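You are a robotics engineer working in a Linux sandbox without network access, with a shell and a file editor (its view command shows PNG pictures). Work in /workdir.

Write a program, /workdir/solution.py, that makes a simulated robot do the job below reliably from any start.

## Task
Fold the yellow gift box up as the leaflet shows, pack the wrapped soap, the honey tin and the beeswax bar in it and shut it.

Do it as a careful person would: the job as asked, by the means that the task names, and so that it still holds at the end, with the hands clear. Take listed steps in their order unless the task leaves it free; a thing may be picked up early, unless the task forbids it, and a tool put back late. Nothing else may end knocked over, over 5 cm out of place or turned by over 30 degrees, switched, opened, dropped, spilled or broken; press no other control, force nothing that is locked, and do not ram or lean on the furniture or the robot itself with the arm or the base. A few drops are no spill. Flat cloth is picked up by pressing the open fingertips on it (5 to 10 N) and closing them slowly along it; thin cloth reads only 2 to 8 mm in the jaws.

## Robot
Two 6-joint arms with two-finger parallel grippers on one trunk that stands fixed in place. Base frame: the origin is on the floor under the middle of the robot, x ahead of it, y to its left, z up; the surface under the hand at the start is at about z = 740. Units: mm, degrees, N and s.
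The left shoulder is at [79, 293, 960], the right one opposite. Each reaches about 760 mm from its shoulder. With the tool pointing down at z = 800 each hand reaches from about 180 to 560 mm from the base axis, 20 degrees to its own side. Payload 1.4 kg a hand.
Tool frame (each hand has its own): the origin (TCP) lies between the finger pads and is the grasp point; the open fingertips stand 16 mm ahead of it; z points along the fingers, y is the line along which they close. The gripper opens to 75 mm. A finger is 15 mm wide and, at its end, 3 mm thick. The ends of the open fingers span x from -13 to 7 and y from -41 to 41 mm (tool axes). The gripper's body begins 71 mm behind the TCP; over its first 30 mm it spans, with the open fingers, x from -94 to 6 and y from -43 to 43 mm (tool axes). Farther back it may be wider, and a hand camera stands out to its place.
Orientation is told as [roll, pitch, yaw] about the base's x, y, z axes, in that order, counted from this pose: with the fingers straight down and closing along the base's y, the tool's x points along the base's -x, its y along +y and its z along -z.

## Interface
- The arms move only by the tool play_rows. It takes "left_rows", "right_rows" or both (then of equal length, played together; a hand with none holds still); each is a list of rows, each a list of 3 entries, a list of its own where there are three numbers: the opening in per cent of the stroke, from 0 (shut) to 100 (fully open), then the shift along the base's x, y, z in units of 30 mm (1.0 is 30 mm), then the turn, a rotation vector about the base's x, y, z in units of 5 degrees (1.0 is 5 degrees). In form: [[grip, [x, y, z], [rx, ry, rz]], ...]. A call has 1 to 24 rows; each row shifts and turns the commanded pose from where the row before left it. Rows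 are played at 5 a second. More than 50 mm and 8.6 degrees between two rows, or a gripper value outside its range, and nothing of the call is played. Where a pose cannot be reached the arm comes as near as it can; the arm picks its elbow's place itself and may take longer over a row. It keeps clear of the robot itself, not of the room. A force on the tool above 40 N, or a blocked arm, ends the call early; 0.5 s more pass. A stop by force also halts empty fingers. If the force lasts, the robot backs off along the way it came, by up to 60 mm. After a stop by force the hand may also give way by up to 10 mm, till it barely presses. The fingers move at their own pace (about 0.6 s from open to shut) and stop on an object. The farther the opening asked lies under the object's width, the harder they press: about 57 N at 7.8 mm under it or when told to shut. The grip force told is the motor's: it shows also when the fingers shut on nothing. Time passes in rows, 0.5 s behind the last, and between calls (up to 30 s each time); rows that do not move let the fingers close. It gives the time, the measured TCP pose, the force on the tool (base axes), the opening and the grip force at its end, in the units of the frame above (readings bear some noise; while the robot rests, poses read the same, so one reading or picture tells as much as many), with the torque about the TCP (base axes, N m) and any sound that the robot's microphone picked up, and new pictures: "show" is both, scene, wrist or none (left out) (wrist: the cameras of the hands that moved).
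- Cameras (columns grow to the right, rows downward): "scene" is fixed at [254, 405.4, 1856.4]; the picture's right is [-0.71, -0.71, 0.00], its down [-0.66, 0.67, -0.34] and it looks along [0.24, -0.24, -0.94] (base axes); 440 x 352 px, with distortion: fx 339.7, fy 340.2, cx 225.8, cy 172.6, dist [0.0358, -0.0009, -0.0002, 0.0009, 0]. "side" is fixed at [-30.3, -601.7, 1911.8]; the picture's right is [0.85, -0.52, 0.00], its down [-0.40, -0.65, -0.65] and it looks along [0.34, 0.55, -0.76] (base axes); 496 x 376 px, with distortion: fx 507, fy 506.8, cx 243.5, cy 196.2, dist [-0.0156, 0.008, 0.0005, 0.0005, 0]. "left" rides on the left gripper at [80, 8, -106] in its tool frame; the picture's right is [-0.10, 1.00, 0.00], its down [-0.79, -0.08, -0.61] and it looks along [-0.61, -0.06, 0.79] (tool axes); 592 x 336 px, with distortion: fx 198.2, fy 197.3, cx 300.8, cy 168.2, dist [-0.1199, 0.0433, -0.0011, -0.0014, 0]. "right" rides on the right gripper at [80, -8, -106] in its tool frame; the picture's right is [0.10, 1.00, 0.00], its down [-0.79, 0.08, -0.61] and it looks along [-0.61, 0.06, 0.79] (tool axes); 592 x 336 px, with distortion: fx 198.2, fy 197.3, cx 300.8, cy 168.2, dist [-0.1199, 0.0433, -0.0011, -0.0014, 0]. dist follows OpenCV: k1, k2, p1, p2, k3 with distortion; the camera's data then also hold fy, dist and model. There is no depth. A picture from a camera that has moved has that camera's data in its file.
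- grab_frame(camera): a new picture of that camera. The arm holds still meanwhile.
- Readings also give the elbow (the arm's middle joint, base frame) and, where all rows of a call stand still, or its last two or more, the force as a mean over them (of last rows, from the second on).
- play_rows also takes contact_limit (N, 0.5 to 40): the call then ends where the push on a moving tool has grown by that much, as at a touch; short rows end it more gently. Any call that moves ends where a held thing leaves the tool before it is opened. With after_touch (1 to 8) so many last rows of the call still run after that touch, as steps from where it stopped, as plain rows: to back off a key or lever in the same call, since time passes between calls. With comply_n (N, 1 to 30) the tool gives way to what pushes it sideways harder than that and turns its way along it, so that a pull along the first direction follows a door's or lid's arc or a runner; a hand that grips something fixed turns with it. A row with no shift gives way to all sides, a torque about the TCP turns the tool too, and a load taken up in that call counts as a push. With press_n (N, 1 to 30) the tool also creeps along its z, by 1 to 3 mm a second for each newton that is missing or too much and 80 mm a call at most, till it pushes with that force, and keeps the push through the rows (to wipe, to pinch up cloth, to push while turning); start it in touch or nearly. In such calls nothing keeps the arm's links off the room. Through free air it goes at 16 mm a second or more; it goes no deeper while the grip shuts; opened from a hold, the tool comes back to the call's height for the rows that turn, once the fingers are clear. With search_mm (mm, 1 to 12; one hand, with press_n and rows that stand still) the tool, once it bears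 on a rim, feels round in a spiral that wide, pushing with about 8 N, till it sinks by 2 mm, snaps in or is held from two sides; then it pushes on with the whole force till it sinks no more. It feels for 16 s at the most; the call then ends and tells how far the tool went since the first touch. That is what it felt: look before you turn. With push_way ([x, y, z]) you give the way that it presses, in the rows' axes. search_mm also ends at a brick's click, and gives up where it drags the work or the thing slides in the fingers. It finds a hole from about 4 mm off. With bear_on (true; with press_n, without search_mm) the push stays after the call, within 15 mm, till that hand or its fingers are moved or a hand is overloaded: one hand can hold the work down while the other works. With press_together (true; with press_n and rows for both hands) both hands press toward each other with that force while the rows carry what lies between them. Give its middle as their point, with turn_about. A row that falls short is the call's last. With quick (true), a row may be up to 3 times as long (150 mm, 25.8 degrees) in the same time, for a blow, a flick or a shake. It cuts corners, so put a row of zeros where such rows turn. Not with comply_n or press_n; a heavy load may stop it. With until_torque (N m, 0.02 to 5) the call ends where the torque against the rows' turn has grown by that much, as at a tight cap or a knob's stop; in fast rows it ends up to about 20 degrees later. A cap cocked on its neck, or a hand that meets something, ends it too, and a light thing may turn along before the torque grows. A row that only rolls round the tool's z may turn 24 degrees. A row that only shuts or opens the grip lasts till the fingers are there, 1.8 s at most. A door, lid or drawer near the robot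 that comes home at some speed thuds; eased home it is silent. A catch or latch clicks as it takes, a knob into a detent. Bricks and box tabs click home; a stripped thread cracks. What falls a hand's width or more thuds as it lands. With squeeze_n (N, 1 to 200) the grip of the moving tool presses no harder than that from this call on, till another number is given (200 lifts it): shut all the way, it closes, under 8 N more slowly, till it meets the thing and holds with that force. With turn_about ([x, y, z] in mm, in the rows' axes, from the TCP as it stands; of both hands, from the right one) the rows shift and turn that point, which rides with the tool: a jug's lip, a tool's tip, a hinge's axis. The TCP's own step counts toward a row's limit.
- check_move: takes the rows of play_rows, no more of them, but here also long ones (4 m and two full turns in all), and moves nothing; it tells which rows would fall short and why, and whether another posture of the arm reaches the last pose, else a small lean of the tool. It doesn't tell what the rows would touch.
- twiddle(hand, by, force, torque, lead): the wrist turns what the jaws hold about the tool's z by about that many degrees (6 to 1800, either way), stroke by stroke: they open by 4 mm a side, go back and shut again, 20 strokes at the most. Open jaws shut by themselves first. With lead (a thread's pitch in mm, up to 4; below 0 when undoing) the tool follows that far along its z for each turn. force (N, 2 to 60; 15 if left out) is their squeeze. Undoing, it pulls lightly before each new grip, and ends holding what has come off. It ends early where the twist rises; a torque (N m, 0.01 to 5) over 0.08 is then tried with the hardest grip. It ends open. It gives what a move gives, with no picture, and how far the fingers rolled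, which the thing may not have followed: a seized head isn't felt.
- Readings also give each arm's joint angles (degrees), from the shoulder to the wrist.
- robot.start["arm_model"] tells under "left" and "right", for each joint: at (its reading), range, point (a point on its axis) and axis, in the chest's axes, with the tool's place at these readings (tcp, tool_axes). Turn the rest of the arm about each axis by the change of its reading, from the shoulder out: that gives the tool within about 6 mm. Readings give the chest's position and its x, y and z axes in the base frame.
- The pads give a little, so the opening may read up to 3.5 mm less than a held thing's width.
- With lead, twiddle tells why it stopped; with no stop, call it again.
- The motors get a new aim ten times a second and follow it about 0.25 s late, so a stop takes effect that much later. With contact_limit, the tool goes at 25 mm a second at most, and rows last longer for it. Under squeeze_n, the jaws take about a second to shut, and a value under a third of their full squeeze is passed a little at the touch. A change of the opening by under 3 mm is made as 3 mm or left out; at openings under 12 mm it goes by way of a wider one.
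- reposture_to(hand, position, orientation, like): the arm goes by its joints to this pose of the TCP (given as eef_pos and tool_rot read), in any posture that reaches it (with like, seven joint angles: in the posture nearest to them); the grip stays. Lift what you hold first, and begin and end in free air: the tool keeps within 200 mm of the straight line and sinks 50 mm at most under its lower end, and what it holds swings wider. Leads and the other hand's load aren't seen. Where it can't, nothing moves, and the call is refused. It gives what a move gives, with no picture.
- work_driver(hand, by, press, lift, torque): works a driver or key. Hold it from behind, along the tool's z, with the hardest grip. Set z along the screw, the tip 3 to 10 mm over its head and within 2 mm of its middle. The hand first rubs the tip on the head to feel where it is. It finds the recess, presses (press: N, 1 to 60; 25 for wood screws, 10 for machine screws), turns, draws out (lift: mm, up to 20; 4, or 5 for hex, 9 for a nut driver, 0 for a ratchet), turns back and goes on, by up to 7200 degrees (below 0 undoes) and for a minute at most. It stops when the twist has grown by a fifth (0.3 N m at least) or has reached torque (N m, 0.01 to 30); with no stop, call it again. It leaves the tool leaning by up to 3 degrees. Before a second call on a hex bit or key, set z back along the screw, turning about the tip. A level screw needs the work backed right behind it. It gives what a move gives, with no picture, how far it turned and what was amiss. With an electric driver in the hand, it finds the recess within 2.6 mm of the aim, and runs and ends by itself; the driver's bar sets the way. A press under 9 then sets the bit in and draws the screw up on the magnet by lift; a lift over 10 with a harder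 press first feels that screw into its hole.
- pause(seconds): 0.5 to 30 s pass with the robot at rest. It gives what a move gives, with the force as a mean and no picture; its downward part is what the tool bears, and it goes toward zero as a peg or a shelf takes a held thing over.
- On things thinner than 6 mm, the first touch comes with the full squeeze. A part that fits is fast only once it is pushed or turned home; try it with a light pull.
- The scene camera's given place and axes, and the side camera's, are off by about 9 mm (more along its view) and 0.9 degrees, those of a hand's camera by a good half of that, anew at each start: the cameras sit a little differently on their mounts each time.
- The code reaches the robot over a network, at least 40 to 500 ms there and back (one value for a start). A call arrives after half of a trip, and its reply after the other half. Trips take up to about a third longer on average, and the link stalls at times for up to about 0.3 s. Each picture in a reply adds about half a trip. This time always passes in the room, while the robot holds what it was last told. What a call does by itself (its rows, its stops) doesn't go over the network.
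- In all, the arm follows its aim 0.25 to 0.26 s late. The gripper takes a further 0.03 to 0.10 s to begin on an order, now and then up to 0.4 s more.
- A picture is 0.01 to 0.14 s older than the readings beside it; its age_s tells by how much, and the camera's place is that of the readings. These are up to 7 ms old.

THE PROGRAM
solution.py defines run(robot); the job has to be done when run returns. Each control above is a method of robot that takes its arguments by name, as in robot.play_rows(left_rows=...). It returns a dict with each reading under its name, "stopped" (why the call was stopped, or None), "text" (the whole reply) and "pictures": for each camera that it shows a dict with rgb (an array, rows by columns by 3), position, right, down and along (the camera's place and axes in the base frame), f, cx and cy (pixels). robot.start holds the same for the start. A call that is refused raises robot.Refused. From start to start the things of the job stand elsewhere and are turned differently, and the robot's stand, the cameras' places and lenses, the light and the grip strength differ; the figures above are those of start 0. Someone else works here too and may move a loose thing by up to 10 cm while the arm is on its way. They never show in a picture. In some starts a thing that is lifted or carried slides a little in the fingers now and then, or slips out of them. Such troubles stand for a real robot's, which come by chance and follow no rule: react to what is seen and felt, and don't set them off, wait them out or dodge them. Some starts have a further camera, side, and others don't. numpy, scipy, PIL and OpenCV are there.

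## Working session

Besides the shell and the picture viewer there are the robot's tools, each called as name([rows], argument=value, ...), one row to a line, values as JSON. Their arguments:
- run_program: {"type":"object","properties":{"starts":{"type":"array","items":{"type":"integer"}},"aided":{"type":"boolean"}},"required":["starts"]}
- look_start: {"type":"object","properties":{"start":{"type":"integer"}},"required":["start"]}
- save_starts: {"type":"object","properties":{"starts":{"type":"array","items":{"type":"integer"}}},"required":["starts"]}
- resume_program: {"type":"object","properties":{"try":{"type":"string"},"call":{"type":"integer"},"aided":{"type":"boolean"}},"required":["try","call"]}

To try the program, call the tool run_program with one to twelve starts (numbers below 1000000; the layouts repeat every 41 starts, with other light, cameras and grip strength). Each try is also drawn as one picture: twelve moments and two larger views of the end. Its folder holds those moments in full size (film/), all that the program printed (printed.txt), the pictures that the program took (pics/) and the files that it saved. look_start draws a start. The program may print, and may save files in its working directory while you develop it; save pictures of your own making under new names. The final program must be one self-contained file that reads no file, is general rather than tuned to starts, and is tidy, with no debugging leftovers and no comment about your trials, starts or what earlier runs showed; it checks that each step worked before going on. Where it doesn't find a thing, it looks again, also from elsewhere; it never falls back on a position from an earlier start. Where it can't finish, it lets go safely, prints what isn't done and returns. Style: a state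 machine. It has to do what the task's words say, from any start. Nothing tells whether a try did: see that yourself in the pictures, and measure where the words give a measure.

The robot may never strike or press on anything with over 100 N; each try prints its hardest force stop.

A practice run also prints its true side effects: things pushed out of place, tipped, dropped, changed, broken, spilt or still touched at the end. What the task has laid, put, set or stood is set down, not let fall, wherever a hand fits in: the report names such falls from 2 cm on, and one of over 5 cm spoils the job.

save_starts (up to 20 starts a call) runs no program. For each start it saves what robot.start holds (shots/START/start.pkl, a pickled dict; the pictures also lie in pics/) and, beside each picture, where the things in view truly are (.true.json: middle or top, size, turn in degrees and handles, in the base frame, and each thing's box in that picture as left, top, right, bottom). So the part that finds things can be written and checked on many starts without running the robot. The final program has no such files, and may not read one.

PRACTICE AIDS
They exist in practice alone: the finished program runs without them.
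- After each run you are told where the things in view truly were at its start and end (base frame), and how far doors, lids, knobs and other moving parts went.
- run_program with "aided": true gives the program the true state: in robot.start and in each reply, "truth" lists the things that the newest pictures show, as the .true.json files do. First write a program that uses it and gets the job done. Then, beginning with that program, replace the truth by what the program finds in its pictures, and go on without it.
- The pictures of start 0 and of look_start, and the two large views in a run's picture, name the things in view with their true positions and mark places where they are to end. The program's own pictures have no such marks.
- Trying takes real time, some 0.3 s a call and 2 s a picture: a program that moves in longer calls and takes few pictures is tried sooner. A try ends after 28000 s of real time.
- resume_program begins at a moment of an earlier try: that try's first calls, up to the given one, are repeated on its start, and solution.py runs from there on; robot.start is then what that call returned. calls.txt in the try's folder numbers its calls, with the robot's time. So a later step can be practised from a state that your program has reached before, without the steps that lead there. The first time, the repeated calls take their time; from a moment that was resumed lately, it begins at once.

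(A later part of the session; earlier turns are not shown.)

```bash
cd /workdir && cat src/c_motion.py
```

```text
# ------------------------------------------------------------------------------------- motion

FULL_SQUEEZE = 200
FLIP = vec(1, -1, 1)


@dataclass(frozen=True, eq=False)
class Move:
    """A goal for a hand: its `tip` at `point`, with these axes, pushing with `force`."""
    point: np.ndarray
    axes: np.ndarray
    gap: float
    force: np.ndarray
    tip: np.ndarray
    squeeze: float = FULL_SQUEEZE
    stride: float = 22      # mm a row
    stage: int = 0          # the part of its path that the move belongs to
    trim: float = None      # the hand is corrected if it ends farther off than this
    relax: bool = False     # corrections made under load are dropped
    dwell: float = 0
    expect: tuple = None    # the range in which the opening has to end

    def then(self, point=None, axes=None, **changes):
        once = dict(trim=None, relax=False, dwell=0, expect=None)
        return replace(self, point=self.point if point is None else np.asarray(point, float),
                       axes=self.axes if axes is None else axes, **{**once, **changes})

    def moved(self, axes, shift):
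        return replace(self, point=axes @ self.point + shift, axes=axes @ self.axes, force=axes @ self.force)

    def turned(self, vector, centre):
        turn = rot(vector)
        return self.then(turn @ (self.point - centre) + centre, turn @ self.axes)

    def mirrored(self):
        return replace(self, point=self.point * FLIP, axes=self.axes * np.outer(FLIP, FLIP),
                       force=self.force * FLIP, tip=self.tip * FLIP)


class Path(list):
    """Moves in a row; each takes from the one before what it does not change."""

    @classmethod
    def start(cls, point, axes, gap, tip=TIP):
        return cls([Move(np.asarray(point, float), axes, gap, 0 * Z, tip)])

    def to(self, point=None, axes=None, **changes):
        self.append(self[-1].then(point, axes, **changes))
        return self

    def back(self, distance):
        return self.to(self[-1].point - distance * self[-1].axes[:, 2])

    def stage(self, number):
        return Path(move for move in self if move.stage == number)

    def on(self, side):
        """A path that was written for the left hand, for the hand of this side."""
        return self if side == LEFT else Path(move.mirrored() for move in self)


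def joints_at(belief, side, move, places):
    """The joint angles of a move at one or many places of its frame, with the force's share."""
    axes, origin = table_frame(places)
    point, tool = axes @ move.point + origin, axes @ move.axes
    q = belief.joints_for(side, point - tool @ move.tip, tool)
    if move.force.any():
        q = q + np.degrees(Posture(side, q).torques(point, axes @ move.force) / STIFFNESS)
    return q


ON_TABLE = vec(0, 0, 0)


class Arm:
    """What an arm has been told. Its goal is kept in the frame ON_TABLE."""

    def __init__(self, side, readings):
        self.side, self.name = side, HAND[side]
        self.gap, self.squeeze = min(readings[self.name + "_finger_gap"], STROKE), FULL_SQUEEZE
        self.goal = None
        self.restart(read_joints(readings, side))

    def restart(self, q):
        self.aim, self.sent, self.lead, self.trim = q, q, np.zeros(6), np.zeros(6)

    def command(self, aim):
        """The joint angles to send for an aim: friction is led by as much as it holds back."""
        self.lead = np.clip(self.lead + (aim - self.aim) / 0.2, -1, 1)
        self.aim = aim
        return np.clip(aim + FRICTION * self.lead, LOWEST + 0.1, HIGHEST - 0.1)

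    def shifts(self, postures):
        """Shift and turn of the tool from each posture to the next, from the last one sent."""
        tool = Posture(self.side, np.vstack([self.sent, postures]))
        turns = [rotvec(b @ a.T) for a, b in zip(tool.axes, tool.axes[1:])]
        return np.diff(tool.tcp, axis=0), np.array(turns)


class Rig:
    """Moves the arms. Forces are made by aiming beyond the contact as far as the joints yield."""

    def __init__(self, robot, belief):
        self.robot, self.belief, self.readings = robot, belief, robot.start
        self.arms = {side: Arm(side, robot.start) for side in HAND}
        self.fixed_cameras = [name for name in ("scene", "side") if name in robot.start["pictures"]]
        self.clicks = 0

    def call(self, control, **arguments):
        try:
            reply = getattr(self.robot, control)(**arguments)
        except self.robot.Refused as refusal:
            raise Trouble(f"{control} was refused: {refusal}") from None
        self.readings = {**self.readings, **reply}
        self.clicks += any("heard" in line and "click" in line for line in reply["text"].splitlines())
        return reply

    def view(self, name):
        return View(name, self.call("grab_frame", camera=name)["pictures"][name], self.readings)

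    def gap(self, side):
        return self.readings[HAND[side] + "_finger_gap"]

    def joints(self, side):
        return read_joints(self.readings, side)

    def measured(self, side, tip=TIP):
        """Where a hand really is, as a move in the frame ON_TABLE."""
        arm = self.belief.true_posture(side, self.joints(side))
        return Move(arm.tcp + arm.axes @ tip - TABLE * Z, arm.axes, self.arms[side].gap, 0 * Z, tip,
                    self.arms[side].squeeze)

    def goal(self, side, place):
        """A hand's present goal in the frame at this place."""
        axes, origin = table_frame(place)
        return self.arms[side].goal.then(stride=22).moved(axes.T, axes.T @ (TABLE * Z - origin))

    def play(self, tracks, **options):
        """Plays each hand's (joint angles, opening) pairs, split where one row would be too long."""
        arms = [self.arms[side] for side in tracks]
        postures = [np.array([arm.command(q) for q, _ in tracks[arm.side]]) for arm in arms]
        lengths = [np.maximum(norm(shifts) / 47, norm(turns) / 8.2)
                   for shifts, turns in (arm.shifts(qs) for arm, qs in zip(arms, postures))]
        parts = np.floor(np.max(lengths, 0)).astype(int) + 1
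        rows, sent = {}, {}
        for arm, qs in zip(arms, postures):
            before = np.vstack([arm.sent, qs[:-1]])
            sent[arm] = np.vstack([np.linspace(a, b, n + 1)[1:] for a, b, n in zip(before, qs, parts)])
            gaps = np.repeat([gap for _, gap in tracks[arm.side]], parts)
            rows[arm] = [[float(np.clip(100 * gap / STROKE, 0, 100)), (shift / 30).round(5).tolist(),
                          (turn / 5).round(5).tolist()] for gap, shift, turn in zip(gaps, *arm.shifts(sent[arm]))]
        for first in range(0, parts.sum(), 24):
            reply = self.call("play_rows", **{arm.name + "_rows": rows[arm][first:first + 24] for arm in arms},
                              **options)
            for arm in arms:
                arm.sent, arm.gap = sent[arm][:first + 24][-1], rows[arm][:first + 24][-1][0] * STROKE / 100
            if reply["stopped"] or "out of reach" in reply["text"]:
                for arm in arms:
                    arm.restart(self.joints(arm.side))
                    arm.goal = self.measured(arm.side)
                raise Trouble(f"a move was cut short: {reply['stopped'] or 'out of reach'}")

    def between(self, arm, move, count):
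        """The joint angles on a straight way from an arm's goal to the next."""
        old, track = arm.goal, []
        for share in np.arange(1, count + 1) / count:
            mixed = {key: getattr(old, key) * (1 - share) + getattr(move, key) * share
                     for key in ("point", "force", "tip")}
            q = joints_at(self.belief, arm.side, replace(move, axes=blend(old.axes, move.axes, share), **mixed),
                          ON_TABLE)
            if leeway(arm.side, q) < -3:
                raise Trouble(f"the {arm.name} hand cannot reach that far")
            track.append((q + arm.trim * (1 - share * move.relax), move.gap))
        arm.goal, arm.trim = move, arm.trim * (not move.relax)
        return track

    def correct(self, arm):
        """Aims again for what the arm has fallen short of its goal."""
        for _ in range(1 if arm.goal.trim > 2 else 2):
            if norm(self.measured(arm.side, arm.goal.tip).point - arm.goal.point) < arm.goal.trim:
                return
            wanted = joints_at(self.belief, arm.side, arm.goal.then(force=0 * Z), ON_TABLE)
            arm.trim = arm.trim + np.clip(0.8 * (wanted - self.joints(arm.side)), -5, 5)
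            self.play({arm.side: self.between(arm, replace(arm.goal, relax=False), 1)})

    def follow(self, paths, place):
        """Takes one hand, or both in step, along paths that are given in the frame at this place."""
        axes, origin = table_frame(place)
        arms = [self.arms[side] for side in paths]
        tracks, options = {side: [] for side in paths}, {}

        def flush():
            if tracks[arms[0].side]:
                self.play(tracks, **options)
            for track in (*tracks.values(), options):
                track.clear()

        def rest(count):
            for track in tracks.values():
                track += track[-1:] * count

        for moves in zip(*paths.values()):
            moves = [move.moved(axes, origin - TABLE * Z) for move in moves]
            first, move = arms[0], moves[0]
            if len(arms) == 1 and move.squeeze != first.squeeze:
                flush()
                options["squeeze_n"] = first.squeeze = move.squeeze
            if move.gap != first.goal.gap:
                rest(1)
            count = max(rows_between(arm.goal, goal) for arm, goal in zip(arms, moves))
            for arm, goal in zip(arms, moves):
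                tracks[arm.side] += self.between(arm, goal, count)
            if move.trim:
                flush()
                self.correct(first)
            if move.dwell > 1 or (move.dwell and move.trim):
                flush()
                self.call("pause", seconds=max(move.dwell, 0.5))
            else:
                rest(round(5 * move.dwell))
            if move.expect:
                flush()
                if not move.expect[0] <= self.gap(first.side) <= move.expect[1]:
                    raise Trouble(f"the {first.name} fingers are {self.gap(first.side):.1f} mm apart, "
                                  f"not {move.expect[0]:.0f} to {move.expect[1]:.0f}")
        flush()

    def swing(self, side, route, gap):
        """Moves an arm by its joints through the postures of a route in free air."""
        arm, track = self.arms[side], []
        for a, b in zip([arm.aim, *route], route):
            shifts, turns = arm.shifts(np.linspace(a, b, 9))
            count = math.ceil(8 * max(norm(shifts[1:]).max() / 42, norm(turns[1:]).max() / 7.5, 0.01))
            track += list(np.linspace(a, b, count + 1)[1:])
        track.insert(-1, 0.7 * track[-1] + 0.3 * [arm.aim, *track][-2])
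        arm.trim = np.zeros(6)
        self.play({side: [(q, arm.gap if k < 0.4 * (len(track) - 1) else gap) for k, q in enumerate(track)]})
        tool = self.belief.true_posture(side, route[-1])
        arm.goal = Move(tool.tcp + tool.axes @ TIP - TABLE * Z, tool.axes, gap, 0 * Z, TIP, arm.squeeze)

    def resync(self, side):
        """In free air: makes the robot's commanded pose the one that the arm is at."""
        name, q = HAND[side], self.joints(side)
        self.call("reposture_to", hand=name, position=list(self.readings[name + "_eef_pos"]),
                  orientation=list(self.readings[name + "_tool_rot"]))
        self.arms[side].restart(q)
        self.arms[side].goal = self.measured(side)


def rows_between(old, new):
    shift = max(norm(new.point - old.point), norm(new.point - new.axes @ new.tip - old.point + old.axes @ old.tip))
    turn = norm(rotvec(new.axes @ old.axes.T))
    return max(1, math.ceil(max(shift, 3.5 * turn) / new.stride - 0.05), math.ceil(norm(new.force - old.force) / 4))


# ----------------------------------------------------------------------------------- planning

@dataclass
class Task:
    """A path for one hand, and the move at which the other hand stays meanwhile."""
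    side: int
    path: list
    partner: Move = None


PLACES = np.array(list(itertools.product(range(260, 561, 20), range(-40, 401, 20), range(-60, 61, 10))), float)
FOOTING = np.array([(x, y, 0) for x in (-55, 55) for y in (-150, 150)], float)
FLAT_FOOTING = np.vstack([FOOTING, [(-135, -50, 0), (-135, 50, 0)]])


def apart(first, second):
    """The least distance between two sets of spheres."""
    (a, ra), (b, rb) = first, second
    squares = dot(a, a)[..., None] + dot(b, b)[..., None, :] - 2 * a @ np.swapaxes(b, -1, -2)
    return (np.sqrt(np.maximum(squares, 0)) - ra[:, None] - rb).min((-2, -1))


class Planner:
    """Finds places for the box at which the arms can work, and free ways for the arms."""

    def __init__(self, belief):
        self.belief, self.solids, self.table_edge = belief, {}, 0.0
        self.random = np.random.default_rng(0)

    def set_solid(self, name, corners):
        self.solids[name] = np.unique(ConvexHull(corners).equations.round(4), axis=0)

    def clearance(self, points, radii=0.0, skip=()):
        """The least distance of spheres from the things that stand on the table."""
        least = np.full(points.shape[:-2], 200.0)
        for name, planes in self.solids.items():
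            if name not in skip:
                least = np.minimum(least, ((points @ planes[:, :3].T + planes[:, 3]).max(-1) - radii).min(-1))
        return least

    def spheres(self, side, move, places):
        axes, origin = table_frame(places)
        tool = axes @ move.axes
        return Posture(side, inverse(side, axes @ move.point + origin - tool @ move.tip, tool)).spheres(move.gap)

    def leeway(self, side, move, places):
        moves = (move, move.then(force=0 * Z))[:1 + (norm(move.force) > 4)]
        return np.min([leeway(side, joints_at(self.belief, side, move, places)) for move in moves], 0)

    def box_clearance(self, folds, places):
        return self.clearance(placed(places, np.vstack(panel_points(folds, "rim"))[::2]))

    def comfort(self, places, tasks, shapes, footing, keep=80, cost=0.0):
        """For each place, how much room the tasks have there less the cost; -inf without room."""
        score = np.where(placed(places, footing)[..., 0].min(-1) >= self.table_edge, 12.0, -np.inf)
        poses = [(task.side, move) for task in tasks for move in task.path]
        poses += [(-task.side, task.partner) for task in tasks if task.partner]
        alive = np.flatnonzero(score > 0)
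        for side, move in poses[::5] + poses:
            score[alive] = np.minimum(score[alive], self.leeway(side, move, places[alive]))
            alive = alive[score[alive] > 1]
        room = np.min([self.box_clearance(folds, places[alive]) for folds in shapes] + [36 + 0 * alive], 0)
        best = np.argsort(-np.where(room > 6, (score - cost)[alive] + room / 4, -np.inf))[:keep]
        alive, room = alive[best], room[best]
        for task in tasks:
            partner = task.partner and self.spheres(-task.side, task.partner, places[alive])
            if partner:
                room = np.minimum(room, self.clearance(*partner))
            for move in task.path:
                spheres = self.spheres(task.side, move, places[alive])
                room = np.minimum(room, self.clearance(*spheres))
                if partner:
                    room = np.minimum(room, apart(spheres, partner) - 6)
        result = np.full(len(places), -np.inf)
        result[alive] = np.where(room > 6, score[alive] + room / 4, -np.inf)
        return result - cost

    def comfort_here(self, tasks, shapes=(), footing=FOOTING):
        return self.comfort(self.belief.place[None], tasks, shapes, footing)[0]

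    def carry_room(self, side, grip, legs):
        """Whether a hand can slide the box from place to place without touching anything."""
        way = np.vstack([np.linspace(a, b, 8) for a, b in zip(legs, legs[1:])])
        room = np.minimum(self.box_clearance(self.belief.folds, way), self.clearance(*self.spheres(side, grip, way)))
        return self.leeway(side, grip, way).min() > -1 and room.min() > min(room[0] - 3, 6)

    def station(self, side, grip, tasks, shapes, footing=FOOTING):
        """(score, places on the way): the best place for the tasks that this grip can slide the box to."""
        here = self.belief.place
        places = np.vstack([here, PLACES])
        cost = norm((places - here) * (1, 1, 3)) / 60 + 3 * (np.arange(len(places)) > 0)
        scores = self.comfort(places, [Task(side, [grip]), *tasks], shapes, footing, cost=cost)
        for index in np.argsort(-scores)[:min(12, np.isfinite(scores).sum())]:
            goal = places[index]
            if index == 0:
                return scores[0], []
            shifts = [(0, 0, 0)] + [(x, y, 0) for x in (-60, 0, 60) for y in (-60, 0, 60)]
            for shift, turned in itertools.product(shifts, (0.5, 0, 1)):
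                via = here + (goal - here) * (0.5, 0.5, turned) + shift
                on_table = placed(via, FOOTING)[:, 0].min() >= self.table_edge - 20
                if on_table and self.carry_room(side, grip, [here, via, goal]):
                    return scores[index], [via, goal]
        return -np.inf, None

    def route(self, side, start, goal, gap, other, load=0.0):
        """Postures that lead an arm from start to goal, clear of the box and of everything else."""
        card = cKDTree(placed(self.belief.place, np.vstack(panel_points(self.belief.folds, "cloud"))))

        def shortfall(routes):
            legs = np.linspace(routes[:, :-1], routes[:, 1:], 9, axis=2).reshape(len(routes), -1, 6)
            arm = self.belief.true_posture(side, legs)
            centres, radii = arm.spheres(gap)
            hand = centres[..., 8:, :]
            room = np.min([(card.query(hand, distance_upper_bound=80)[0] - radii[8:]).min(-1),
                           (centres[..., 2] - radii).min(-1) - TABLE, self.clearance(centres, radii),
                           apart((centres, radii), other) - 20, 4 * leeway(side, legs) + 20], 0)
            if load:
                room = np.min([room, card.query(arm.tcp)[0] - load, self.clearance(arm.tcp[..., None, :], load),
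                               arm.tcp[..., 2] - load - TABLE], 0)
            # Near its ends a route cannot have more room than the ends themselves.
            ends = [room[:, [k]] - 4 + 0.25 * norm(arm.tcp - arm.tcp[:, [k]]) for k in (0, -1)]
            return (np.minimum(np.minimum(*ends), 24) - room).max(1)

        def length(routes):
            return np.abs(np.diff(routes, axis=1)).max(2).sum(1)

        if shortfall(np.array([[start, goal]]))[0] <= 0:
            return [goal]
        heights = (40, 100, 180)
        routes = [[start, lifted(start + a * (goal - start), up), lifted(goal + b * (start - goal), down), goal]
                  for up, down in itertools.product(heights, heights) for a, b in ((0, 0), (0.3, 0.3))]
        routes = np.array(routes)
        for attempt in range(6):
            missing = shortfall(routes)
            order = np.argsort(length(routes) + 40 * np.maximum(missing, 0))
            if missing[order[0]] <= 2 * attempt:
                return list(routes[order[0], 1:])
            parents = routes[np.resize(order[:5], 50)]
            parents[5:, 1:3] += self.random.normal(0, (10, 10, 14, 16, 16, 25), (45, 2, 6))
            routes = np.clip(parents, LOWEST, HIGHEST)
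        raise Trouble(f"there is no free way for the {HAND[side]} arm")
```

```bash
cd /workdir && cat src/d_ops.py
```

```text
# ---------------------------------------------------------------------------------- the folds
# Each path is written for the left hand and the left side of the box, in the box's frame. It
# begins in free air, and ends there unless it is a hold. Card springs back, so each fold is
# bent well beyond its angle and kept there for some seconds.

ON_CARD, ON_TWO_CARDS = (0.8, 5), (4, 14)
UPRIGHT = 89


def mirrored_folds(folds, side):
    """The folds as the left hand would meet them if it did the job of this side."""
    if side == LEFT:
        return folds
    swap = {"left": "right", "right": "left"}
    return {" ".join(swap.get(word, word) for word in name.split()): angle for name, angle in folds.items()}


def sided(operation, side, folds, *arguments):
    return operation(mirrored_folds(folds, side), *arguments).on(side)


def pinch_pose(folds, panel, x, y, heading, camera):
    """Point and tool axes for a pinch on a panel, the fingers pointing along the flat blank's heading."""
    axes, shift = panel_frame(folds, panel)
    fingers, closing = vec(cos(heading), sin(heading), 0), camera * Z
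    return axes @ vec(x, y, 0) + shift, axes @ np.c_[np.cross(closing, fingers), closing, fingers]


def pinch(point, axes, gap, distance, squeeze, expect):
    path = Path.start(point - distance * axes[:, 2], axes, gap)
    return path.to(point, trim=3).to(gap=0, squeeze=squeeze, expect=expect)


def press(folds, x, y, axes, force, gap=0):
    point = vec(x, y, CARD)
    path = Path.start(point - 70 * axes[:, 2], axes, gap)
    return path.to(point + 8 * Z).to(point, dwell=0.2).to(force=-force * Z)


FRONT_PRESSES = [(33, y, leaning(heading, lean), 22)
                 for y, heading, lean in ((25, -85, 45), (70, -85, 45), (75, -65, 54))]
BACK_PRESS = (0, 140, slanted(20, -16, 58), 18)


def grip_flat(folds, yaw):
    return press(folds, 0, 0, leaning(0, 0, yaw), 15, gap=STROKE)


def grip_front(folds, y, heading, camera):
    return pinch(*pinch_pose({"front": UPRIGHT}, "front", -93.5, y, heading, camera), 36, 85, 40, ON_CARD)


def grip_wall(folds, lean):
    axes, point = leaning(0, lean), vec(-5, 85, 58 if lean > 45 else 48)
    path = Path.start(point - 70 * axes[:, 2] + 10 * Z, axes, 34)
    return path.to(point + 8 * Z).to(point, trim=3).to(gap=0, squeeze=40, expect=ON_TWO_CARDS)


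def release(goal, distance=85):
    """The way out of a hold."""
    path = Path([goal.then(force=0 * Z, relax=True)])
    if goal.squeeze < FULL_SQUEEZE:
        path.to(gap=32, squeeze=FULL_SQUEEZE)
    return path.back(distance)


def crease_front(folds, peak, anchor, y, force=20):
    """One fingertip stands on the crease, the other takes the free edge and rolls it up."""
    axes, middle = rot(-2.2 * Y) @ leaning(0, 0, -90 * anchor), vec(-94, y, CARD / 2)
    tip = vec(0, 35.5 * anchor, 16)
    foot = middle + axes @ (tip - TIP)
    path = Path.start(middle + 70 * Z, axes, STROKE).to(middle + 8 * Z, trim=1.2)
    path.to(middle, dwell=0.2).to(force=-force * Z, dwell=0.2)
    path.to(foot, tip=tip, dwell=0.2).to(gap=57, squeeze=8, dwell=1.2)
    path.to(axes=rot(6 * Y) @ axes, stride=7).to(axes=rot(peak * Y) @ axes, stride=14, dwell=3)
    path.to(gap=STROKE, squeeze=FULL_SQUEEZE, stride=22, dwell=0.4).to(force=0 * Z)
    return path.to(foot + vec(0, 0, 25), rot((peak - 6) * Y) @ axes).to(foot + vec(0, 0, 85), rot(10 * Y) @ axes)


def raise_front(folds, slant, yaw):
    """The shut fingers lift the front wall's edge and push the wall right over."""
    def behind(angle):
        return vec(-WALL_X - 62 * cos(angle) - 5 * sin(angle), 35, 2 + 62 * sin(angle) - 3 * cos(angle))

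    def push(angle, force):
        axes = slanted(np.clip((110 - angle) / 2.4, 0, slant), -15, yaw)
        return dict(point=behind(angle), axes=axes, force=force * vec(sin(angle), 0, cos(angle)))

    angle = folds["front"]
    height, edge = max(5, RIM * sin(angle) - 9), -WALL_X - RIM * cos(angle)
    path = Path.start((edge - 20, 35, height + 70), push(0, 0)["axes"], 0).to((edge - 16, 35, height), trim=1.2)
    if angle < 35:
        path.to((edge + 7, 35, height), force=0.8 * X, stride=12, dwell=0.4)
        path.to((edge + 11, 35, height + 10), force=X + Z).to((-105, 35, max(30, height + 16)))
    for step, force in ((50, 1.3), (65, 1.6), (80, 1.8), (95, 2), (110, 2.2), (125, 2.5), (135, 3),
                        (142, 3.5), (150, 4), (155, 6)):
        if step > angle:
            path.to(**push(step, force), stride=14)
    path.to(**push(158, 11), dwell=6)
    for step in (145, 120, 100, 80):
        path.to(behind(step), force=0 * Z, stride=20)
    return path.to((-100, 35, 110))


def tilted(move, angle):
    """A move on the blank when that is tipped so that its left side rises."""
    return move.turned(angle * X, vec(0, -WALL_Y, 0))


def fork(flat, bent, angle):
    """Slips the open jaws over a flap of the tipped blank and shuts them."""
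    goal = tilted(Path.start(flat[0], bent[1], 50)[0], angle)
    way = rot(angle * X) @ flat[1][:, 2]
    path = Path.start(goal.point - 70 * way - 40 * goal.axes[:, 2] + 25 * Z, goal.axes, 50)
    path.to(goal.point - 70 * way, stage=1).to(goal.point, dwell=0.2)
    return path.to(rot(angle * X) @ (bent[0] + WALL_Y * Y) - WALL_Y * Y, gap=0, squeeze=50, dwell=1, expect=ON_CARD)


BACK_TILTS, FLAP_TILTS = (14, 9, 4, 0), (12, 10, 5, 0)


def raise_back(folds):
    """Takes the lid by its wing and swings it over with the back wall."""
    def wing(back, bend):
        shape = {"back": back, "left wing": bend, "lid": -max(0, back - 100)}
        return pinch_pose(shape, "left wing", 172, 92, -105, -1)

    start = min(folds["back"], 14)
    path = fork(wing(start, 0), wing(start, 12), BACK_TILTS[0])
    for back, bend, tilt in zip((4, 9, 14), (15, 18, 20), BACK_TILTS[1:]):
        path.append(tilted(path[-1].then(*wing(max(back, start), bend), stage=2), tilt))
    for back, bend, force in ((30, 12, 0.7), (50, 4, 1.2), (70, 0, 1.6), (90, 0, 2), (105, 0, 2.3),
                              (120, 0, 2.8), (135, 0, 3.3)):
        path.to(*wing(back, bend), force=force * vec(-sin(back), 0, cos(back)), stage=3, dwell=6 * (back == 135))
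    for back in (120, 105, 90, 74):
        path.to(*wing(back, 0), force=0 * Z)
    return path.to(gap=34, squeeze=FULL_SQUEEZE).back(80)


def fold_ear(folds, wall):
    """The shut fingers push an ear round."""
    name, sign = f"left {wall} ear", 1 if wall == "back" else -1
    lean, first, last = (56, 8, 40) if wall == "back" else (45, 5, 15)

    def axes(angle):
        return rot(np.interp(angle, (30, 105), (first, last)) * Z) @ rot(-lean * X) @ DOWN

    def behind(angle, distance=7):
        return on_panel({**folds, name: angle}, name, sign * 77.5, 121, -distance)

    start = min(folds[name], 45)
    path = Path.start(behind(start, 25) - 60 * axes(0)[:, 2], axes(0), 0).to(behind(start, 25), trim=2.5)
    for angle in range(15 * int(max(start, 0) / 15), 136, 15):
        path.to(behind(angle), axes(angle), force=panel_normal({**folds, name: angle}, name) * (0.4 + angle / 100))
    path.to(trim=1.5, dwell=3).to(behind(110), force=0 * Z, relax=True).to(behind(85))
    return path.to(behind(80) - 70 * axes(135)[:, 2])


def crease_flap(folds):
    """Bends a side flap up, so that it stays high enough for a finger to get under it."""
    def flap(outer, top):
        return pinch_pose({"left outer": outer, "left top": top, "left inner": top}, "left inner", 5, 200, -65, -1)

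    start = float(np.clip(folds["left outer"], 0, 14))
    path = fork(flap(start, 0), flap(max(start, 4), 5), FLAP_TILTS[0])
    for outer, top, tilt in zip((15, 30, 45), (6, 5, 3), FLAP_TILTS[1:]):
        path.append(tilted(path[-1].then(*flap(outer, top), stage=2), tilt))
    path.to(*flap(60, 0), stage=3).to(*flap(72, 0), trim=2.5, dwell=3.5)
    path.to(*flap(55, 0), relax=True).to(*flap(40, 0))
    return path.to(gap=34, squeeze=FULL_SQUEEZE).back(70)


def hold_back_ear(folds):
    """Holds the box by a back ear; the second stage stands the back wall upright by it."""
    def ear(back, angle):
        return pinch_pose({"back": back, "left back ear": angle}, "left back ear", 97.5, 113, 220, -1)

    path = pinch(*ear(folds["back"], np.clip(folds["left back ear"], 60, 90)), 41, 80, 60, ON_CARD)
    path.to(*ear(max(68, min(folds["back"], 75)), UPRIGHT), force=-6 * Z)
    for back, force in ((75, 7), (82, 8), (UPRIGHT, 10)):
        path.to(*ear(back, UPRIGHT), force=-force * Z, stage=1, stride=12)
    return path.to(force=-14 * Z)


def roll_wall(folds):
    """One finger rolls the flap up and over; then both squeeze the wall and push its tab home."""
    x, gap = 5, 62
    finger = vec(0, -gap / 2 - 2, 16)

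    def axes(lean):
        return rot(-lean * X) @ leaning(0, 32)

    def push(outer, top, lean):
        shape = {"left outer": outer, "left top": top, "left inner": top}
        return dict(point=on_panel(shape, "left inner", x, 216, -4), axes=axes(lean),
                    force=panel_normal(shape, "left inner"))

    path = Path.start((x - 30, 290, 100), axes(45), 7.5).to((x, 255, 25), dwell=0.2).to((x, 195, 25))
    path.to(push(42, 0, 45)["point"]).to(push(48, 2, 42)["point"], axes(42), gap=gap, tip=finger, dwell=0.4)
    path.to(**push(60, 4, 35)).to(**push(80, 8, 15))
    for outer, top, lean in ((87, 18, 5), (88, 28, 0), (88, 37, 0), (88, 46, 0)):
        path.to(**push(outer, top, lean), stage=1, dwell=0.4 * (top == 46))
    path.to((x, 92 - gap / 2, 55), tip=TIP, force=-Z, dwell=0.6).to((x, 92 - gap / 2, 35), dwell=0.4)
    path.to((x, 72, 28), gap=40, force=0 * Z, dwell=0.4).to((x, 79, 24), gap=26, dwell=0.4)
    path.to((x, 85, 28), gap=0, dwell=1).to(squeeze=10, dwell=0.4).to(squeeze=3, dwell=0.4)
    path.to(force=-15 * Z, dwell=0.4)
    path.to(force=0 * Z, stage=2).to(gap=22, squeeze=FULL_SQUEEZE).to((0, 85, 45))
    return path.to(gap=0, squeeze=40, expect=ON_TWO_CARDS).to(force=-6 * Z)


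def crease_tuck(folds):
    """Pinches the tuck flap from the side and bends it far over while the lid leans back."""
    def tuck(lid, angle):
        return pinch_pose({**folds, "lid": lid, "tuck": angle}, "tuck", 248, 52, -105, -1)

    path = pinch(*tuck(folds["lid"], folds["tuck"]), 52, 75, 40, ON_CARD)
    for lid, angle in ((-15, 50), (-25, 90), (-38, 120), (-52, 146)):
        if angle > folds["tuck"]:
            path.to(*tuck(lid, angle), trim=3, dwell=4.5 * (angle == 146))
    path.to(*tuck(-30, 115), relax=True).to(*tuck(-10, 92)).to(*tuck(5, 86), dwell=2).to(*tuck(-8, 86))
    return path.to(gap=30, squeeze=FULL_SQUEEZE).back(70)


def fold_wing(folds):
    """One finger pushes a wing round; then the jaws clamp it against the lid."""
    def at(y, inward):
        return on_panel(folds, "lid", 165, y, inward)

    axes, gap, radius = pinch_pose(folds, "lid", 165, 0, -110, -1)[1], 56, 46
    path = Path.start(at(180, -25) + 15 * Z, axes, gap, vec(0, -gap / 2 - 2, 16)).to(at(77 + radius, -22), trim=2.5)
    for angle, lead in ((10, 3), (30, 7), (52, 8), (75, 7), (100, 4), (122, 2)):
        path.to(at(77 + radius * cos(angle), lead + radius * sin(angle)), trim=3)
    path.to(at(42, 13), tip=TIP, gap=32, relax=True, dwell=0.4).to(at(38, 7), gap=14, stride=8, dwell=4)
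    return path.to(at(42, 16), gap=50, stride=22, dwell=0.4).to(at(110, 16)).to(at(180, 0))


def shut_lid(folds):
    """The jaws span the ridge of lid and tuck, steer the tuck into the box and press the lid home."""
    back, tip = 91, vec(7, 0, 16)

    def astride(lid, tuck):
        shape = {"back": back, "lid": lid, "tuck": tuck}
        rear, fore = on_panel(shape, "lid", 189, 30, -1.5), on_panel(shape, "tuck", 259, 30, -1.5)
        across = (rear - fore) / norm(rear - fore)
        fingers = cos(65) * vec(across[2], 0, -across[0]) - sin(65) * Y
        return (rear + fore) / 2, np.c_[np.cross(across, fingers), across, fingers], norm(rear - fore)

    lid = folds["back"] + folds["lid"] - back
    point, axes, _ = astride(lid, folds["tuck"])
    path = Path.start(point - 80 * axes[:, 2], axes, STROKE, tip).to(point, trim=2.5)
    for lead, tuck in ((3, 100), (6, 112), (10, 122)):
        point, axes, gap = astride(lid + lead, tuck)
        path.to(point, axes, gap=gap, force=-2 * Z, dwell=0.4)
    for angle in (15, 35, 50, 60, 70):
        if angle > lid + 10:
            force = (1 + angle / 50) * panel_normal({"back": UPRIGHT, "lid": angle}, "lid") - 1.5 * Z
            path.to(*astride(angle, 122)[:2], force=force, trim=3, stage=1)
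    anchor = path[-1].point + path[-1].axes[:, 1] * gap / 2
    path.to(anchor, tip=tip + gap / 2 * Y)
    path.to(axes=astride(45, 122)[1], tip=tip + 20 * Y, gap=40, force=-4 * Z, dwell=0.4)
    path.to(axes=astride(28, 122)[1], tip=tip + 35 * Y, gap=70, dwell=0.4)
    for angle in (80, 90):
        path.to(on_panel({"back": back, "lid": angle}, "lid", 192, 25, -1.5), force=(45 - angle) / 6 * Z, trim=3)
    path.to(force=-15 * Z, dwell=3).to(force=0 * Z, relax=True)
    return path.to(path[-1].point + 80 * Z)


def press_lid(folds):
    """Presses a lid home that is nearly shut."""
    def on_lid(angle):
        return on_panel({"back": 90, "lid": angle}, "lid", 200, 0, -1.5)

    path = Path.start(on_lid(folds["lid"]) + 60 * Z, leaning(0, 20), 0).to(on_lid(folds["lid"]), dwell=0.2)
    path.to(on_lid(90), force=-6 * Z, stride=10).to(force=-16 * Z, dwell=3).to(force=0 * Z)
    return path.to(on_lid(90) + 80 * Z)


def good_pose(underside, lean):
    """Point and axes of the fingertips on a good whose length lies along x."""
    return underside + vec(min(14 * sin(lean) / cos(lean), 20), 0, 3.5 + 7 * sin(lean)), leaning(0, lean)


def pick_good(good, support, lean):
    """In the good's frame: from above it, down to the grip and up again."""
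    point, axes = good_pose(support * Z, lean)
    holding = (good.width - 7, good.width + 4)
    path = Path.start(point + (45 + lean) * Z, axes, min(good.width + 20, STROKE)).to(point + 22 * Z, trim=1.5)
    path.to(point).to(gap=0, squeeze=28, expect=holding)
    return path.to(point + 85 * Z, expect=holding)


def set_good(good, underside, lean, height):
    """From this height down to where the good rests, and up again without it."""
    point, axes = good_pose(underside, lean)
    above = vec(point[0] - 8, point[1], height)
    path = Path([Path.start(above, axes, 0)[0].then(squeeze=28)])
    path.to(point + 22 * Z, trim=1.5, expect=(good.width - 7, good.width + 4))
    path.to(point, force=-Z, stride=12, dwell=0.2)
    path.to(gap=good.width + 9, squeeze=FULL_SQUEEZE, stage=1).to(point + 10 * Z, force=0 * Z)
    return path.to(above, stride=22)
```

```bash
cd /workdir && sed -n 1,400p src/e_job.py
```

```text
# -------------------------------------------------------------------------- the state machine

class State(enum.Enum):
    SURVEY = "finding the blank"
    CALIBRATE = "measuring the arms against the blank"
    CREASE_FRONT = "creasing the front wall"
    RAISE_FRONT = "raising the front wall"
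    RAISE_BACK = "raising the back wall"
    FOLD_EARS = "folding the ears in"
    CREASE_FLAP = "bending a side flap up"
    ROLL_WALL = "rolling a side wall in"
    PACK = "packing"
    CREASE_TUCK = "folding the tuck flap"
    FOLD_WING = "folding a wing"
    SHUT_LID = "shutting the lid"
    PRESS_LID = "pressing the lid home"
    FINISH = "taking the hands away"
    DONE = "done"


GRIPS = {"flat": (grip_flat, [(0,), (-45,), (45,)]),
         "front": (grip_front, [(45, 0, -1), (50, -30, 1)]),
         "wall": (grip_wall, [(52,)])}
PARKED = {LEFT: vec(45, -10, 100, 80, 0, 0), RIGHT: vec(-25, -10, 100, 80, 0, 0)}
LATCHED = {"outer": 90, "top": 81, "inner": 99, "front ear": 89.5, "back ear": 89.5}
PACK_LEAN, PACK_HEIGHT = 30, 115
MOST_TRIES = 5
AMPLE = 12


def rest_after(peak):
    """The angle to which a crease springs back."""
    return 0.68 * peak - 12


class Job:
    def __init__(self, robot):
        self.belief = Belief()
        self.rig, self.planner = Rig(robot, self.belief), Planner(self.belief)
        self.first_views = [View(name, picture, robot.start) for name, picture in robot.start["pictures"].items()]
        self.views = []
        self.holds = {LEFT: None, RIGHT: None}      # the kind of hold that each hand has on the box
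        self.engaged = set()                        # the hands that are not in free air
        self.load = None                            # the carrying hand, and how to put its good back
        self.spots = {}                             # where each good was last seen
        self.board = None
        self.surveyed = self.finished = False
        self.calibrated, self.latched, self.packed = set(), set(), set()
        self.tries = collections.Counter()

    # ------------------------------------------------------------------------- transitions

    def run(self):
        state, subject = self.next_state()
        while state is not State.DONE:
            self.tries[state, subject] += 1
            if self.tries[state, subject] > MOST_TRIES:
                return self.give_up(state, subject)
            try:
                getattr(self, state.name.lower())(*[subject] * (subject is not None))
            except Shifted:
                self.tries[state, subject] -= 0.5
            except Trouble as trouble:
                print(f"Trouble in {state.value}: {trouble}")
                self.recover()
            state, subject = self.next_state()
        print("The box is folded, packed and shut.")

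    def next_state(self):
        """The first step that the box, as last seen, still needs."""
        folds = self.belief.folds
        if not self.surveyed:
            return State.SURVEY, None
        for side in set(HAND) - self.calibrated:
            return State.CALIBRATE, side
        if folds["back"] < 40:
            if folds["front"] < 5.5:
                return State.CREASE_FRONT, None
            if folds["front"] < (82 if self.tries[State.RAISE_FRONT, None] < 2 else 72):
                return State.RAISE_FRONT, None
            return State.RAISE_BACK, None
        loose = [side for side in (RIGHT, LEFT) if side not in self.latched]
        for side in loose:
            if self.open_ears(side):
                return State.FOLD_EARS, side
            if folds[SIDE[side] + "outer"] < 17:
                return State.CREASE_FLAP, side
        for side in loose:
            return State.ROLL_WALL, side
        for good in GOODS:
            if good not in self.packed:
                return State.PACK, good
        if folds["lid"] < 55:
            if folds["tuck"] < 62:
                return State.CREASE_TUCK, None
            for side in (RIGHT, LEFT):
                if folds[SIDE[side] + "wing"] < 82:
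                    return State.FOLD_WING, side
            return State.SHUT_LID, None
        if folds["lid"] < 86:
            return State.PRESS_LID, None
        return (State.DONE if self.finished else State.FINISH), None

    def open_ears(self, side):
        return [wall for wall in ("front", "back") if self.belief.folds[f"{SIDE[side]}{wall} ear"] < 52]

    def recover(self):
        """Lets go of everything, takes the hands away and measures the whole box again."""
        for step in (self.put_back, self.back_out, self.park, self.look_again):
            try:
                step()
            except (Trouble, Shifted) as trouble:
                print(f"Trouble in recovering: {trouble}")

    def give_up(self, state, subject):
        self.recover()
        subject = f" ({HAND.get(subject) or subject.name})" if subject else ""
        unpacked = ", ".join(good.name for good in GOODS if good not in self.packed) or "none"
        print(f"Not done: {state.value}{subject} keeps failing. Side walls latched: {len(self.latched)} of 2. "
              f"Goods not packed: {unpacked}. Lid at {self.belief.folds['lid']:.0f} of 90 degrees.")

    # ---------------------------------------------------------------------------- looking

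    def look(self, sides=(), check=()):
        """Measures the box, above all the folds to check. Raises Shifted if it has been moved."""
        names = self.rig.fixed_cameras[:2 if check else 1] + [HAND[side] for side in sides]
        self.views = [self.rig.view(name) for name in names]
        belief, before = self.belief, self.belief.place
        for attempt in range(3):
            if attempt:
                belief.locate(self.views[0], 24 * attempt, 80 * attempt)
            for name in check:
                belief.sweep(self.views, name, np.arange(-36 if name == "lid" else 0, 125, 6), 250)
            if belief.fit(self.views):
                break
        else:
            belief.reset("place", before, (10, 10, 4))
            raise Trouble("the box does not look as expected")
        if not check and norm((belief.place - before) * (1, 1, 3)) > 22:
            raise Shifted("the box has been moved")

    def expect(self, sigma=6, **angles):
        """Notes what a step should have made of the folds, and that it may have moved the box."""
        for name, angle in angles.items():
            self.belief.reset(name, angle, sigma)
        self.belief.loosen("place", (3, 3, 1.5))

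    def look_again(self):
        if not self.surveyed or len(self.calibrated) < 2:
            return
        fast = {SIDE[side] + name for side in self.latched for name in LATCHED}
        fast |= {"front", "back"} if self.latched else set()
        self.belief.loosen("place", (10, 10, 5))
        self.look([LEFT, RIGHT], [name for name in FOLDS if name not in fast and "top" not in name])

    def note_goods(self, views):
        """Notes where these views show the goods that lie outside the box."""
        card = placed(self.belief.place, np.vstack(panel_points(self.belief.folds, "cloud")))
        found = {}
        for good in GOODS:
            spots = [(misfit + bool(view.side), place) for view in views
                     for misfit, place in spot_good(good, view, self.belief.camera(view), TABLE + BOARD_SIZE[2])
                     if self.planner.clearance(placed(place, Z[None]), skip=("board", *GOODS)) > 25
                     and norm(card[card[:, 2] < TABLE + 30, :2] - place[:2]).min() > 15
                     and all(norm(place[:2] - other[:2]) > 30 for other in found.values())]
            if spots:
                found[good] = min(spots, key=lambda spot: spot[0])[1]
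        for good, place in found.items():
            self.note_spot(good, place)
        return found

    def note_spot(self, good, place):
        self.spots[good] = place
        self.planner.set_solid(good, block(place, good.length, good.width, BOARD_SIZE[2] + good.height))

    def note_room(self, views):
        """Notes the leaflet, the goods, their board, and how near the table surely reaches."""
        for view in views:
            corners = None if view.side else spot_leaflet(view, self.belief.camera(view))
            if corners is not None:
                self.planner.set_solid("leaflet", corners)
                break
        self.note_goods(views)
        known = [np.vstack(self.belief.rims())]
        self.board = spot_board(views[0], self.belief.camera(views[0]), list(self.spots.values()))
        if self.board is not None:
            known.append(block(self.board, *BOARD_SIZE))
            self.planner.set_solid("board", known[-1])
        self.planner.table_edge = np.vstack(known)[:, 0].min() - 20

    # ----------------------------------------------------------------------------- moving

    def follow(self, side, path, place=None):
        self.rig.follow({side: path}, self.belief.place if place is None else place)

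    def arm_spheres(self, side, q=None):
        q = self.rig.joints(side) if q is None else q
        return self.belief.true_posture(side, q).spheres(self.rig.arms[side].gap)

    def travel(self, side, q, gap=None):
        arm = self.rig.arms[side]
        gap = arm.gap if gap is None else gap
        load = 45 if self.load else 0
        width = self.rig.gap(side) if self.load else (gap + arm.gap) / 2
        self.rig.swing(side, self.planner.route(side, arm.aim, q, width, self.arm_spheres(-side), load), gap)

    def make_way(self, side, obstacles):
        """Draws a free arm back until it is well clear of these sets of spheres."""
        for share in (0, 0.35, 0.7, 1):
            q = self.rig.arms[side].aim
            q = q + share * (PARKED[side] - q)
            if self.holds[side] or min(apart(self.arm_spheres(side, q), s) for s in obstacles) > 55:
                break
        if share:
            self.travel(side, q)

    def go_to(self, side, path, place):
        """Brings a hand to the beginning of a path and the other one out of the way."""
        self.let_go(side)
        self.make_way(-side, [self.planner.spheres(side, move, place) for move in path])
        self.travel(side, joints_at(self.belief, side, path[0], place), path[0].gap)

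    def begin(self, side, operation, *arguments):
        """Goes to where an operation begins, looks from there and returns its path as then seen."""
        self.go_to(side, sided(operation, side, self.belief.folds, *arguments), self.belief.place)
        self.look([side])
        self.engaged.add(side)
        return sided(operation, side, self.belief.folds, *arguments)

    def end(self, side, **angles):
        """After an operation: measures the folds that it should have made."""
        self.engaged.discard(side)
        self.expect(**angles)
        self.look([side], list(angles))

    def hold(self, side, kind, operation, *arguments):
        path = self.begin(side, operation, *arguments)
        self.follow(side, path.stage(0))
        self.holds[side] = kind
        self.belief.loosen("place", (1.5, 1.5, 0.7))
        return path

    def held(self, side):
        return self.rig.goal(side, self.belief.place)

    def let_go(self, side):
        if self.holds[side]:
            self.holds[side] = None
            self.follow(side, release(self.held(side)))
            self.engaged.discard(side)
            self.belief.loosen("place", (2, 2, 1))

    def park(self):
        for side in sorted(HAND, key=lambda side: -self.rig.readings[HAND[side] + "_eef_pos"][2]):
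            self.let_go(side)
            self.travel(side, PARKED[side])

    def back_out(self):
        """Opens and withdraws the hands from wherever a step has left them."""
        for side in HAND:
            arm, start = self.rig.arms[side], self.rig.measured(side)
            if side in self.engaged:
                pinching = arm.gap < self.rig.gap(side) - 0.8 or self.holds[side] in ("front", "wall", "ear")
                opened = start.then(gap=min(self.rig.gap(side) + 24 * pinching, STROKE), squeeze=FULL_SQUEEZE)
                ways = [-start.axes[:, 2] * length + rise * Z for length, rise in ((90, 10), (60, 40), (20, 70))]
                ends = [opened.then(start.point + way) for way in ways]
                end = max(ends, key=lambda move: min(self.planner.leeway(side, move, ON_TABLE), 3))
                arm.goal = start
                try:
                    self.follow(side, [start, opened, end], ON_TABLE)
                except Trouble as trouble:
                    print(f"Trouble in withdrawing: {trouble}")
            self.holds[side] = None
        self.engaged.clear()
        for side in HAND:
            self.rig.resync(side)

    def put_back(self):
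        load, self.load = self.load, None
        if load and self.rig.gap(load[0]) > 10:
            side, path, place = load
            if side in self.engaged:
                start = self.rig.measured(side)
                self.follow(side, [start.then(vec(*start.point[:2], PACK_HEIGHT))], ON_TABLE)
            self.travel(side, joints_at(self.belief, side, path[0], place))
            self.follow(side, path, place)

    def carry(self, side, legs):
        """Slides the box, which this hand holds, through these places."""
        grip, start = self.held(side), self.belief.place
        flat = self.holds[side] == "flat"
        way = np.vstack([np.linspace(a, b, 4)[1:] for a, b in zip([start, *legs], legs)])
        card = np.vstack(panel_points(self.belief.folds, "rim"))
        self.make_way(-side, [self.planner.spheres(side, grip, place) for place in way]
                      + [(placed(place, card), np.full(len(card), -25)) for place in way])
        path = Path()
        for place, before in zip(way, [start, *way]):
            axes, origin = table_frame(place)
            move = grip.then(grip.point + Z * (not flat), stride=16).moved(axes, origin - TABLE * Z)
            pull = vec(*(place - before)[:2], 0)
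            path.append(move.then(force=move.force + 6 * pull / (norm(pull) + 1) if flat else 0 * Z))
        path.to(path[-1].point - Z * (not flat), force=grip.force[2] * Z, trim=None if flat else 2.5,
                expect=None if flat else (0.8, 14))
        self.belief.mean[self.belief.slots["place"]] = legs[-1]
        self.belief.loosen("place", (12, 12, 5) if flat else (3, 3, 1.5))
        self.follow(side, path, ON_TABLE)

    def plan_station(self, side, kind, tasks, shapes, footing):
        """(score, side, grip's arguments, places on the way) for each way this hand can bring the box."""
        operation, options = GRIPS[kind]
        if self.holds[side] == kind:
            grips = [(None, self.held(side))]
        else:
            paths = [(option, sided(operation, side, self.belief.folds, *option)) for option in options]
            grips = [(option, path[-1]) for option, path in paths
                     if self.planner.comfort_here([Task(side, path)], footing=FOOTING * 0.3) > 0]
        plans = []
        for option, grip in grips:
            exit_ = Task(side, release(grip)[-1:])
            score, legs = self.planner.station(side, grip, [exit_, *tasks(grip)], shapes, footing)
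            if legs is not None:
                plans.append((score, side, option, legs))
        return plans

    def station(self, holders, kind, tasks, shapes=(), footing=FOOTING):
        """Has one of the holders take the box and slide it to where `tasks(side, grip)` have room."""
        shapes = [self.belief.folds] + [{**self.belief.folds, **shape} for shape in shapes]
        for relay in (True, False):
            plans = [plan for side in holders
                     for plan in self.plan_station(side, kind, functools.partial(tasks, side), shapes, footing)]
            if plans:
                _, side, option, legs = max(plans, key=lambda plan: plan[0] + 2 * (plan[1] == holders[0]))
                self.bring(side, kind, option, legs)
                return side
            if relay:
                self.relay(holders, kind)
        raise Trouble("there is no place with room for this step")

    def relay(self, holders, kind):
        """Has the other hand slide the box to where a holder can take it."""
        operation, options = GRIPS[kind]
        plans = []
        for side, option in itertools.product(holders, options):
            task = Task(side, sided(operation, side, self.belief.folds, *option))
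            plans += self.plan_station(-side, kind, lambda grip: [task], [self.belief.folds], FOOTING)
        if plans:
            _, side, option, legs = max(plans, key=lambda plan: plan[0])
            self.bring(side, kind, option, legs)

    def bring(self, side, kind, option, legs):
        if option is not None:
            self.let_go(-side)
            self.hold(side, kind, GRIPS[kind][0], *option)
            if kind == "front":
                self.belief.reset("front", UPRIGHT - 1, 2)
        if legs:
            self.let_go(-side)
            self.carry(side, legs)

    def bear_down(self, side, force):
        self.follow(side, [self.held(side).then(force=-force * Z)])

    # ------------------------------------------------------------------------- the states

    def survey(self):
        aside = vec(15 * (self.tries[State.SURVEY, None] - 1), 0, 0, 0, 0, 0)
        for side, arm in self.rig.arms.items():
            self.rig.swing(side, [lifted(arm.aim, 50), PARKED[side] + side * aside], STROKE)
        fixed = [self.rig.view(name) for name in self.rig.fixed_cameras]
        for view in fixed:
            self.belief.reset("place", (420, 150, 0), (300, 300, 90))
            self.belief.locate(view, 88, 300)
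            if self.belief.fit([view]):
                break
        else:
            raise Trouble("the blank is not to be seen")
        self.note_room(fixed)
        self.surveyed = True

    def calibrate(self, side):
        """Photographs the flat blank from several postures, which tells the arm's errors."""
        shots = []
        for q, gap in zip(self.viewpoints(side), itertools.cycle((STROKE, 35, 10))):
            self.travel(side, q, gap)
            shots.append([self.rig.view("scene"), self.rig.view(HAND[side])])
        self.travel(side, PARKED[side])
        hand_views = [view for view in self.first_views if view.side == side] + [shot[1] for shot in shots]
        self.belief.fit_mount(side, hand_views)
        matches = 0
        for self.views in shots:
            if not self.belief.fit(self.views[:1]):
                self.belief.locate(self.views[0], 48, 160)
            matches += self.belief.fit(self.views)
        if matches < len(shots) - 2:
            raise Trouble(f"the {HAND[side]} camera does not see the blank well")
        self.calibrated.add(side)
        if len(self.calibrated) == 2:
            self.views = [self.rig.view(name) for name in self.rig.fixed_cameras]
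```

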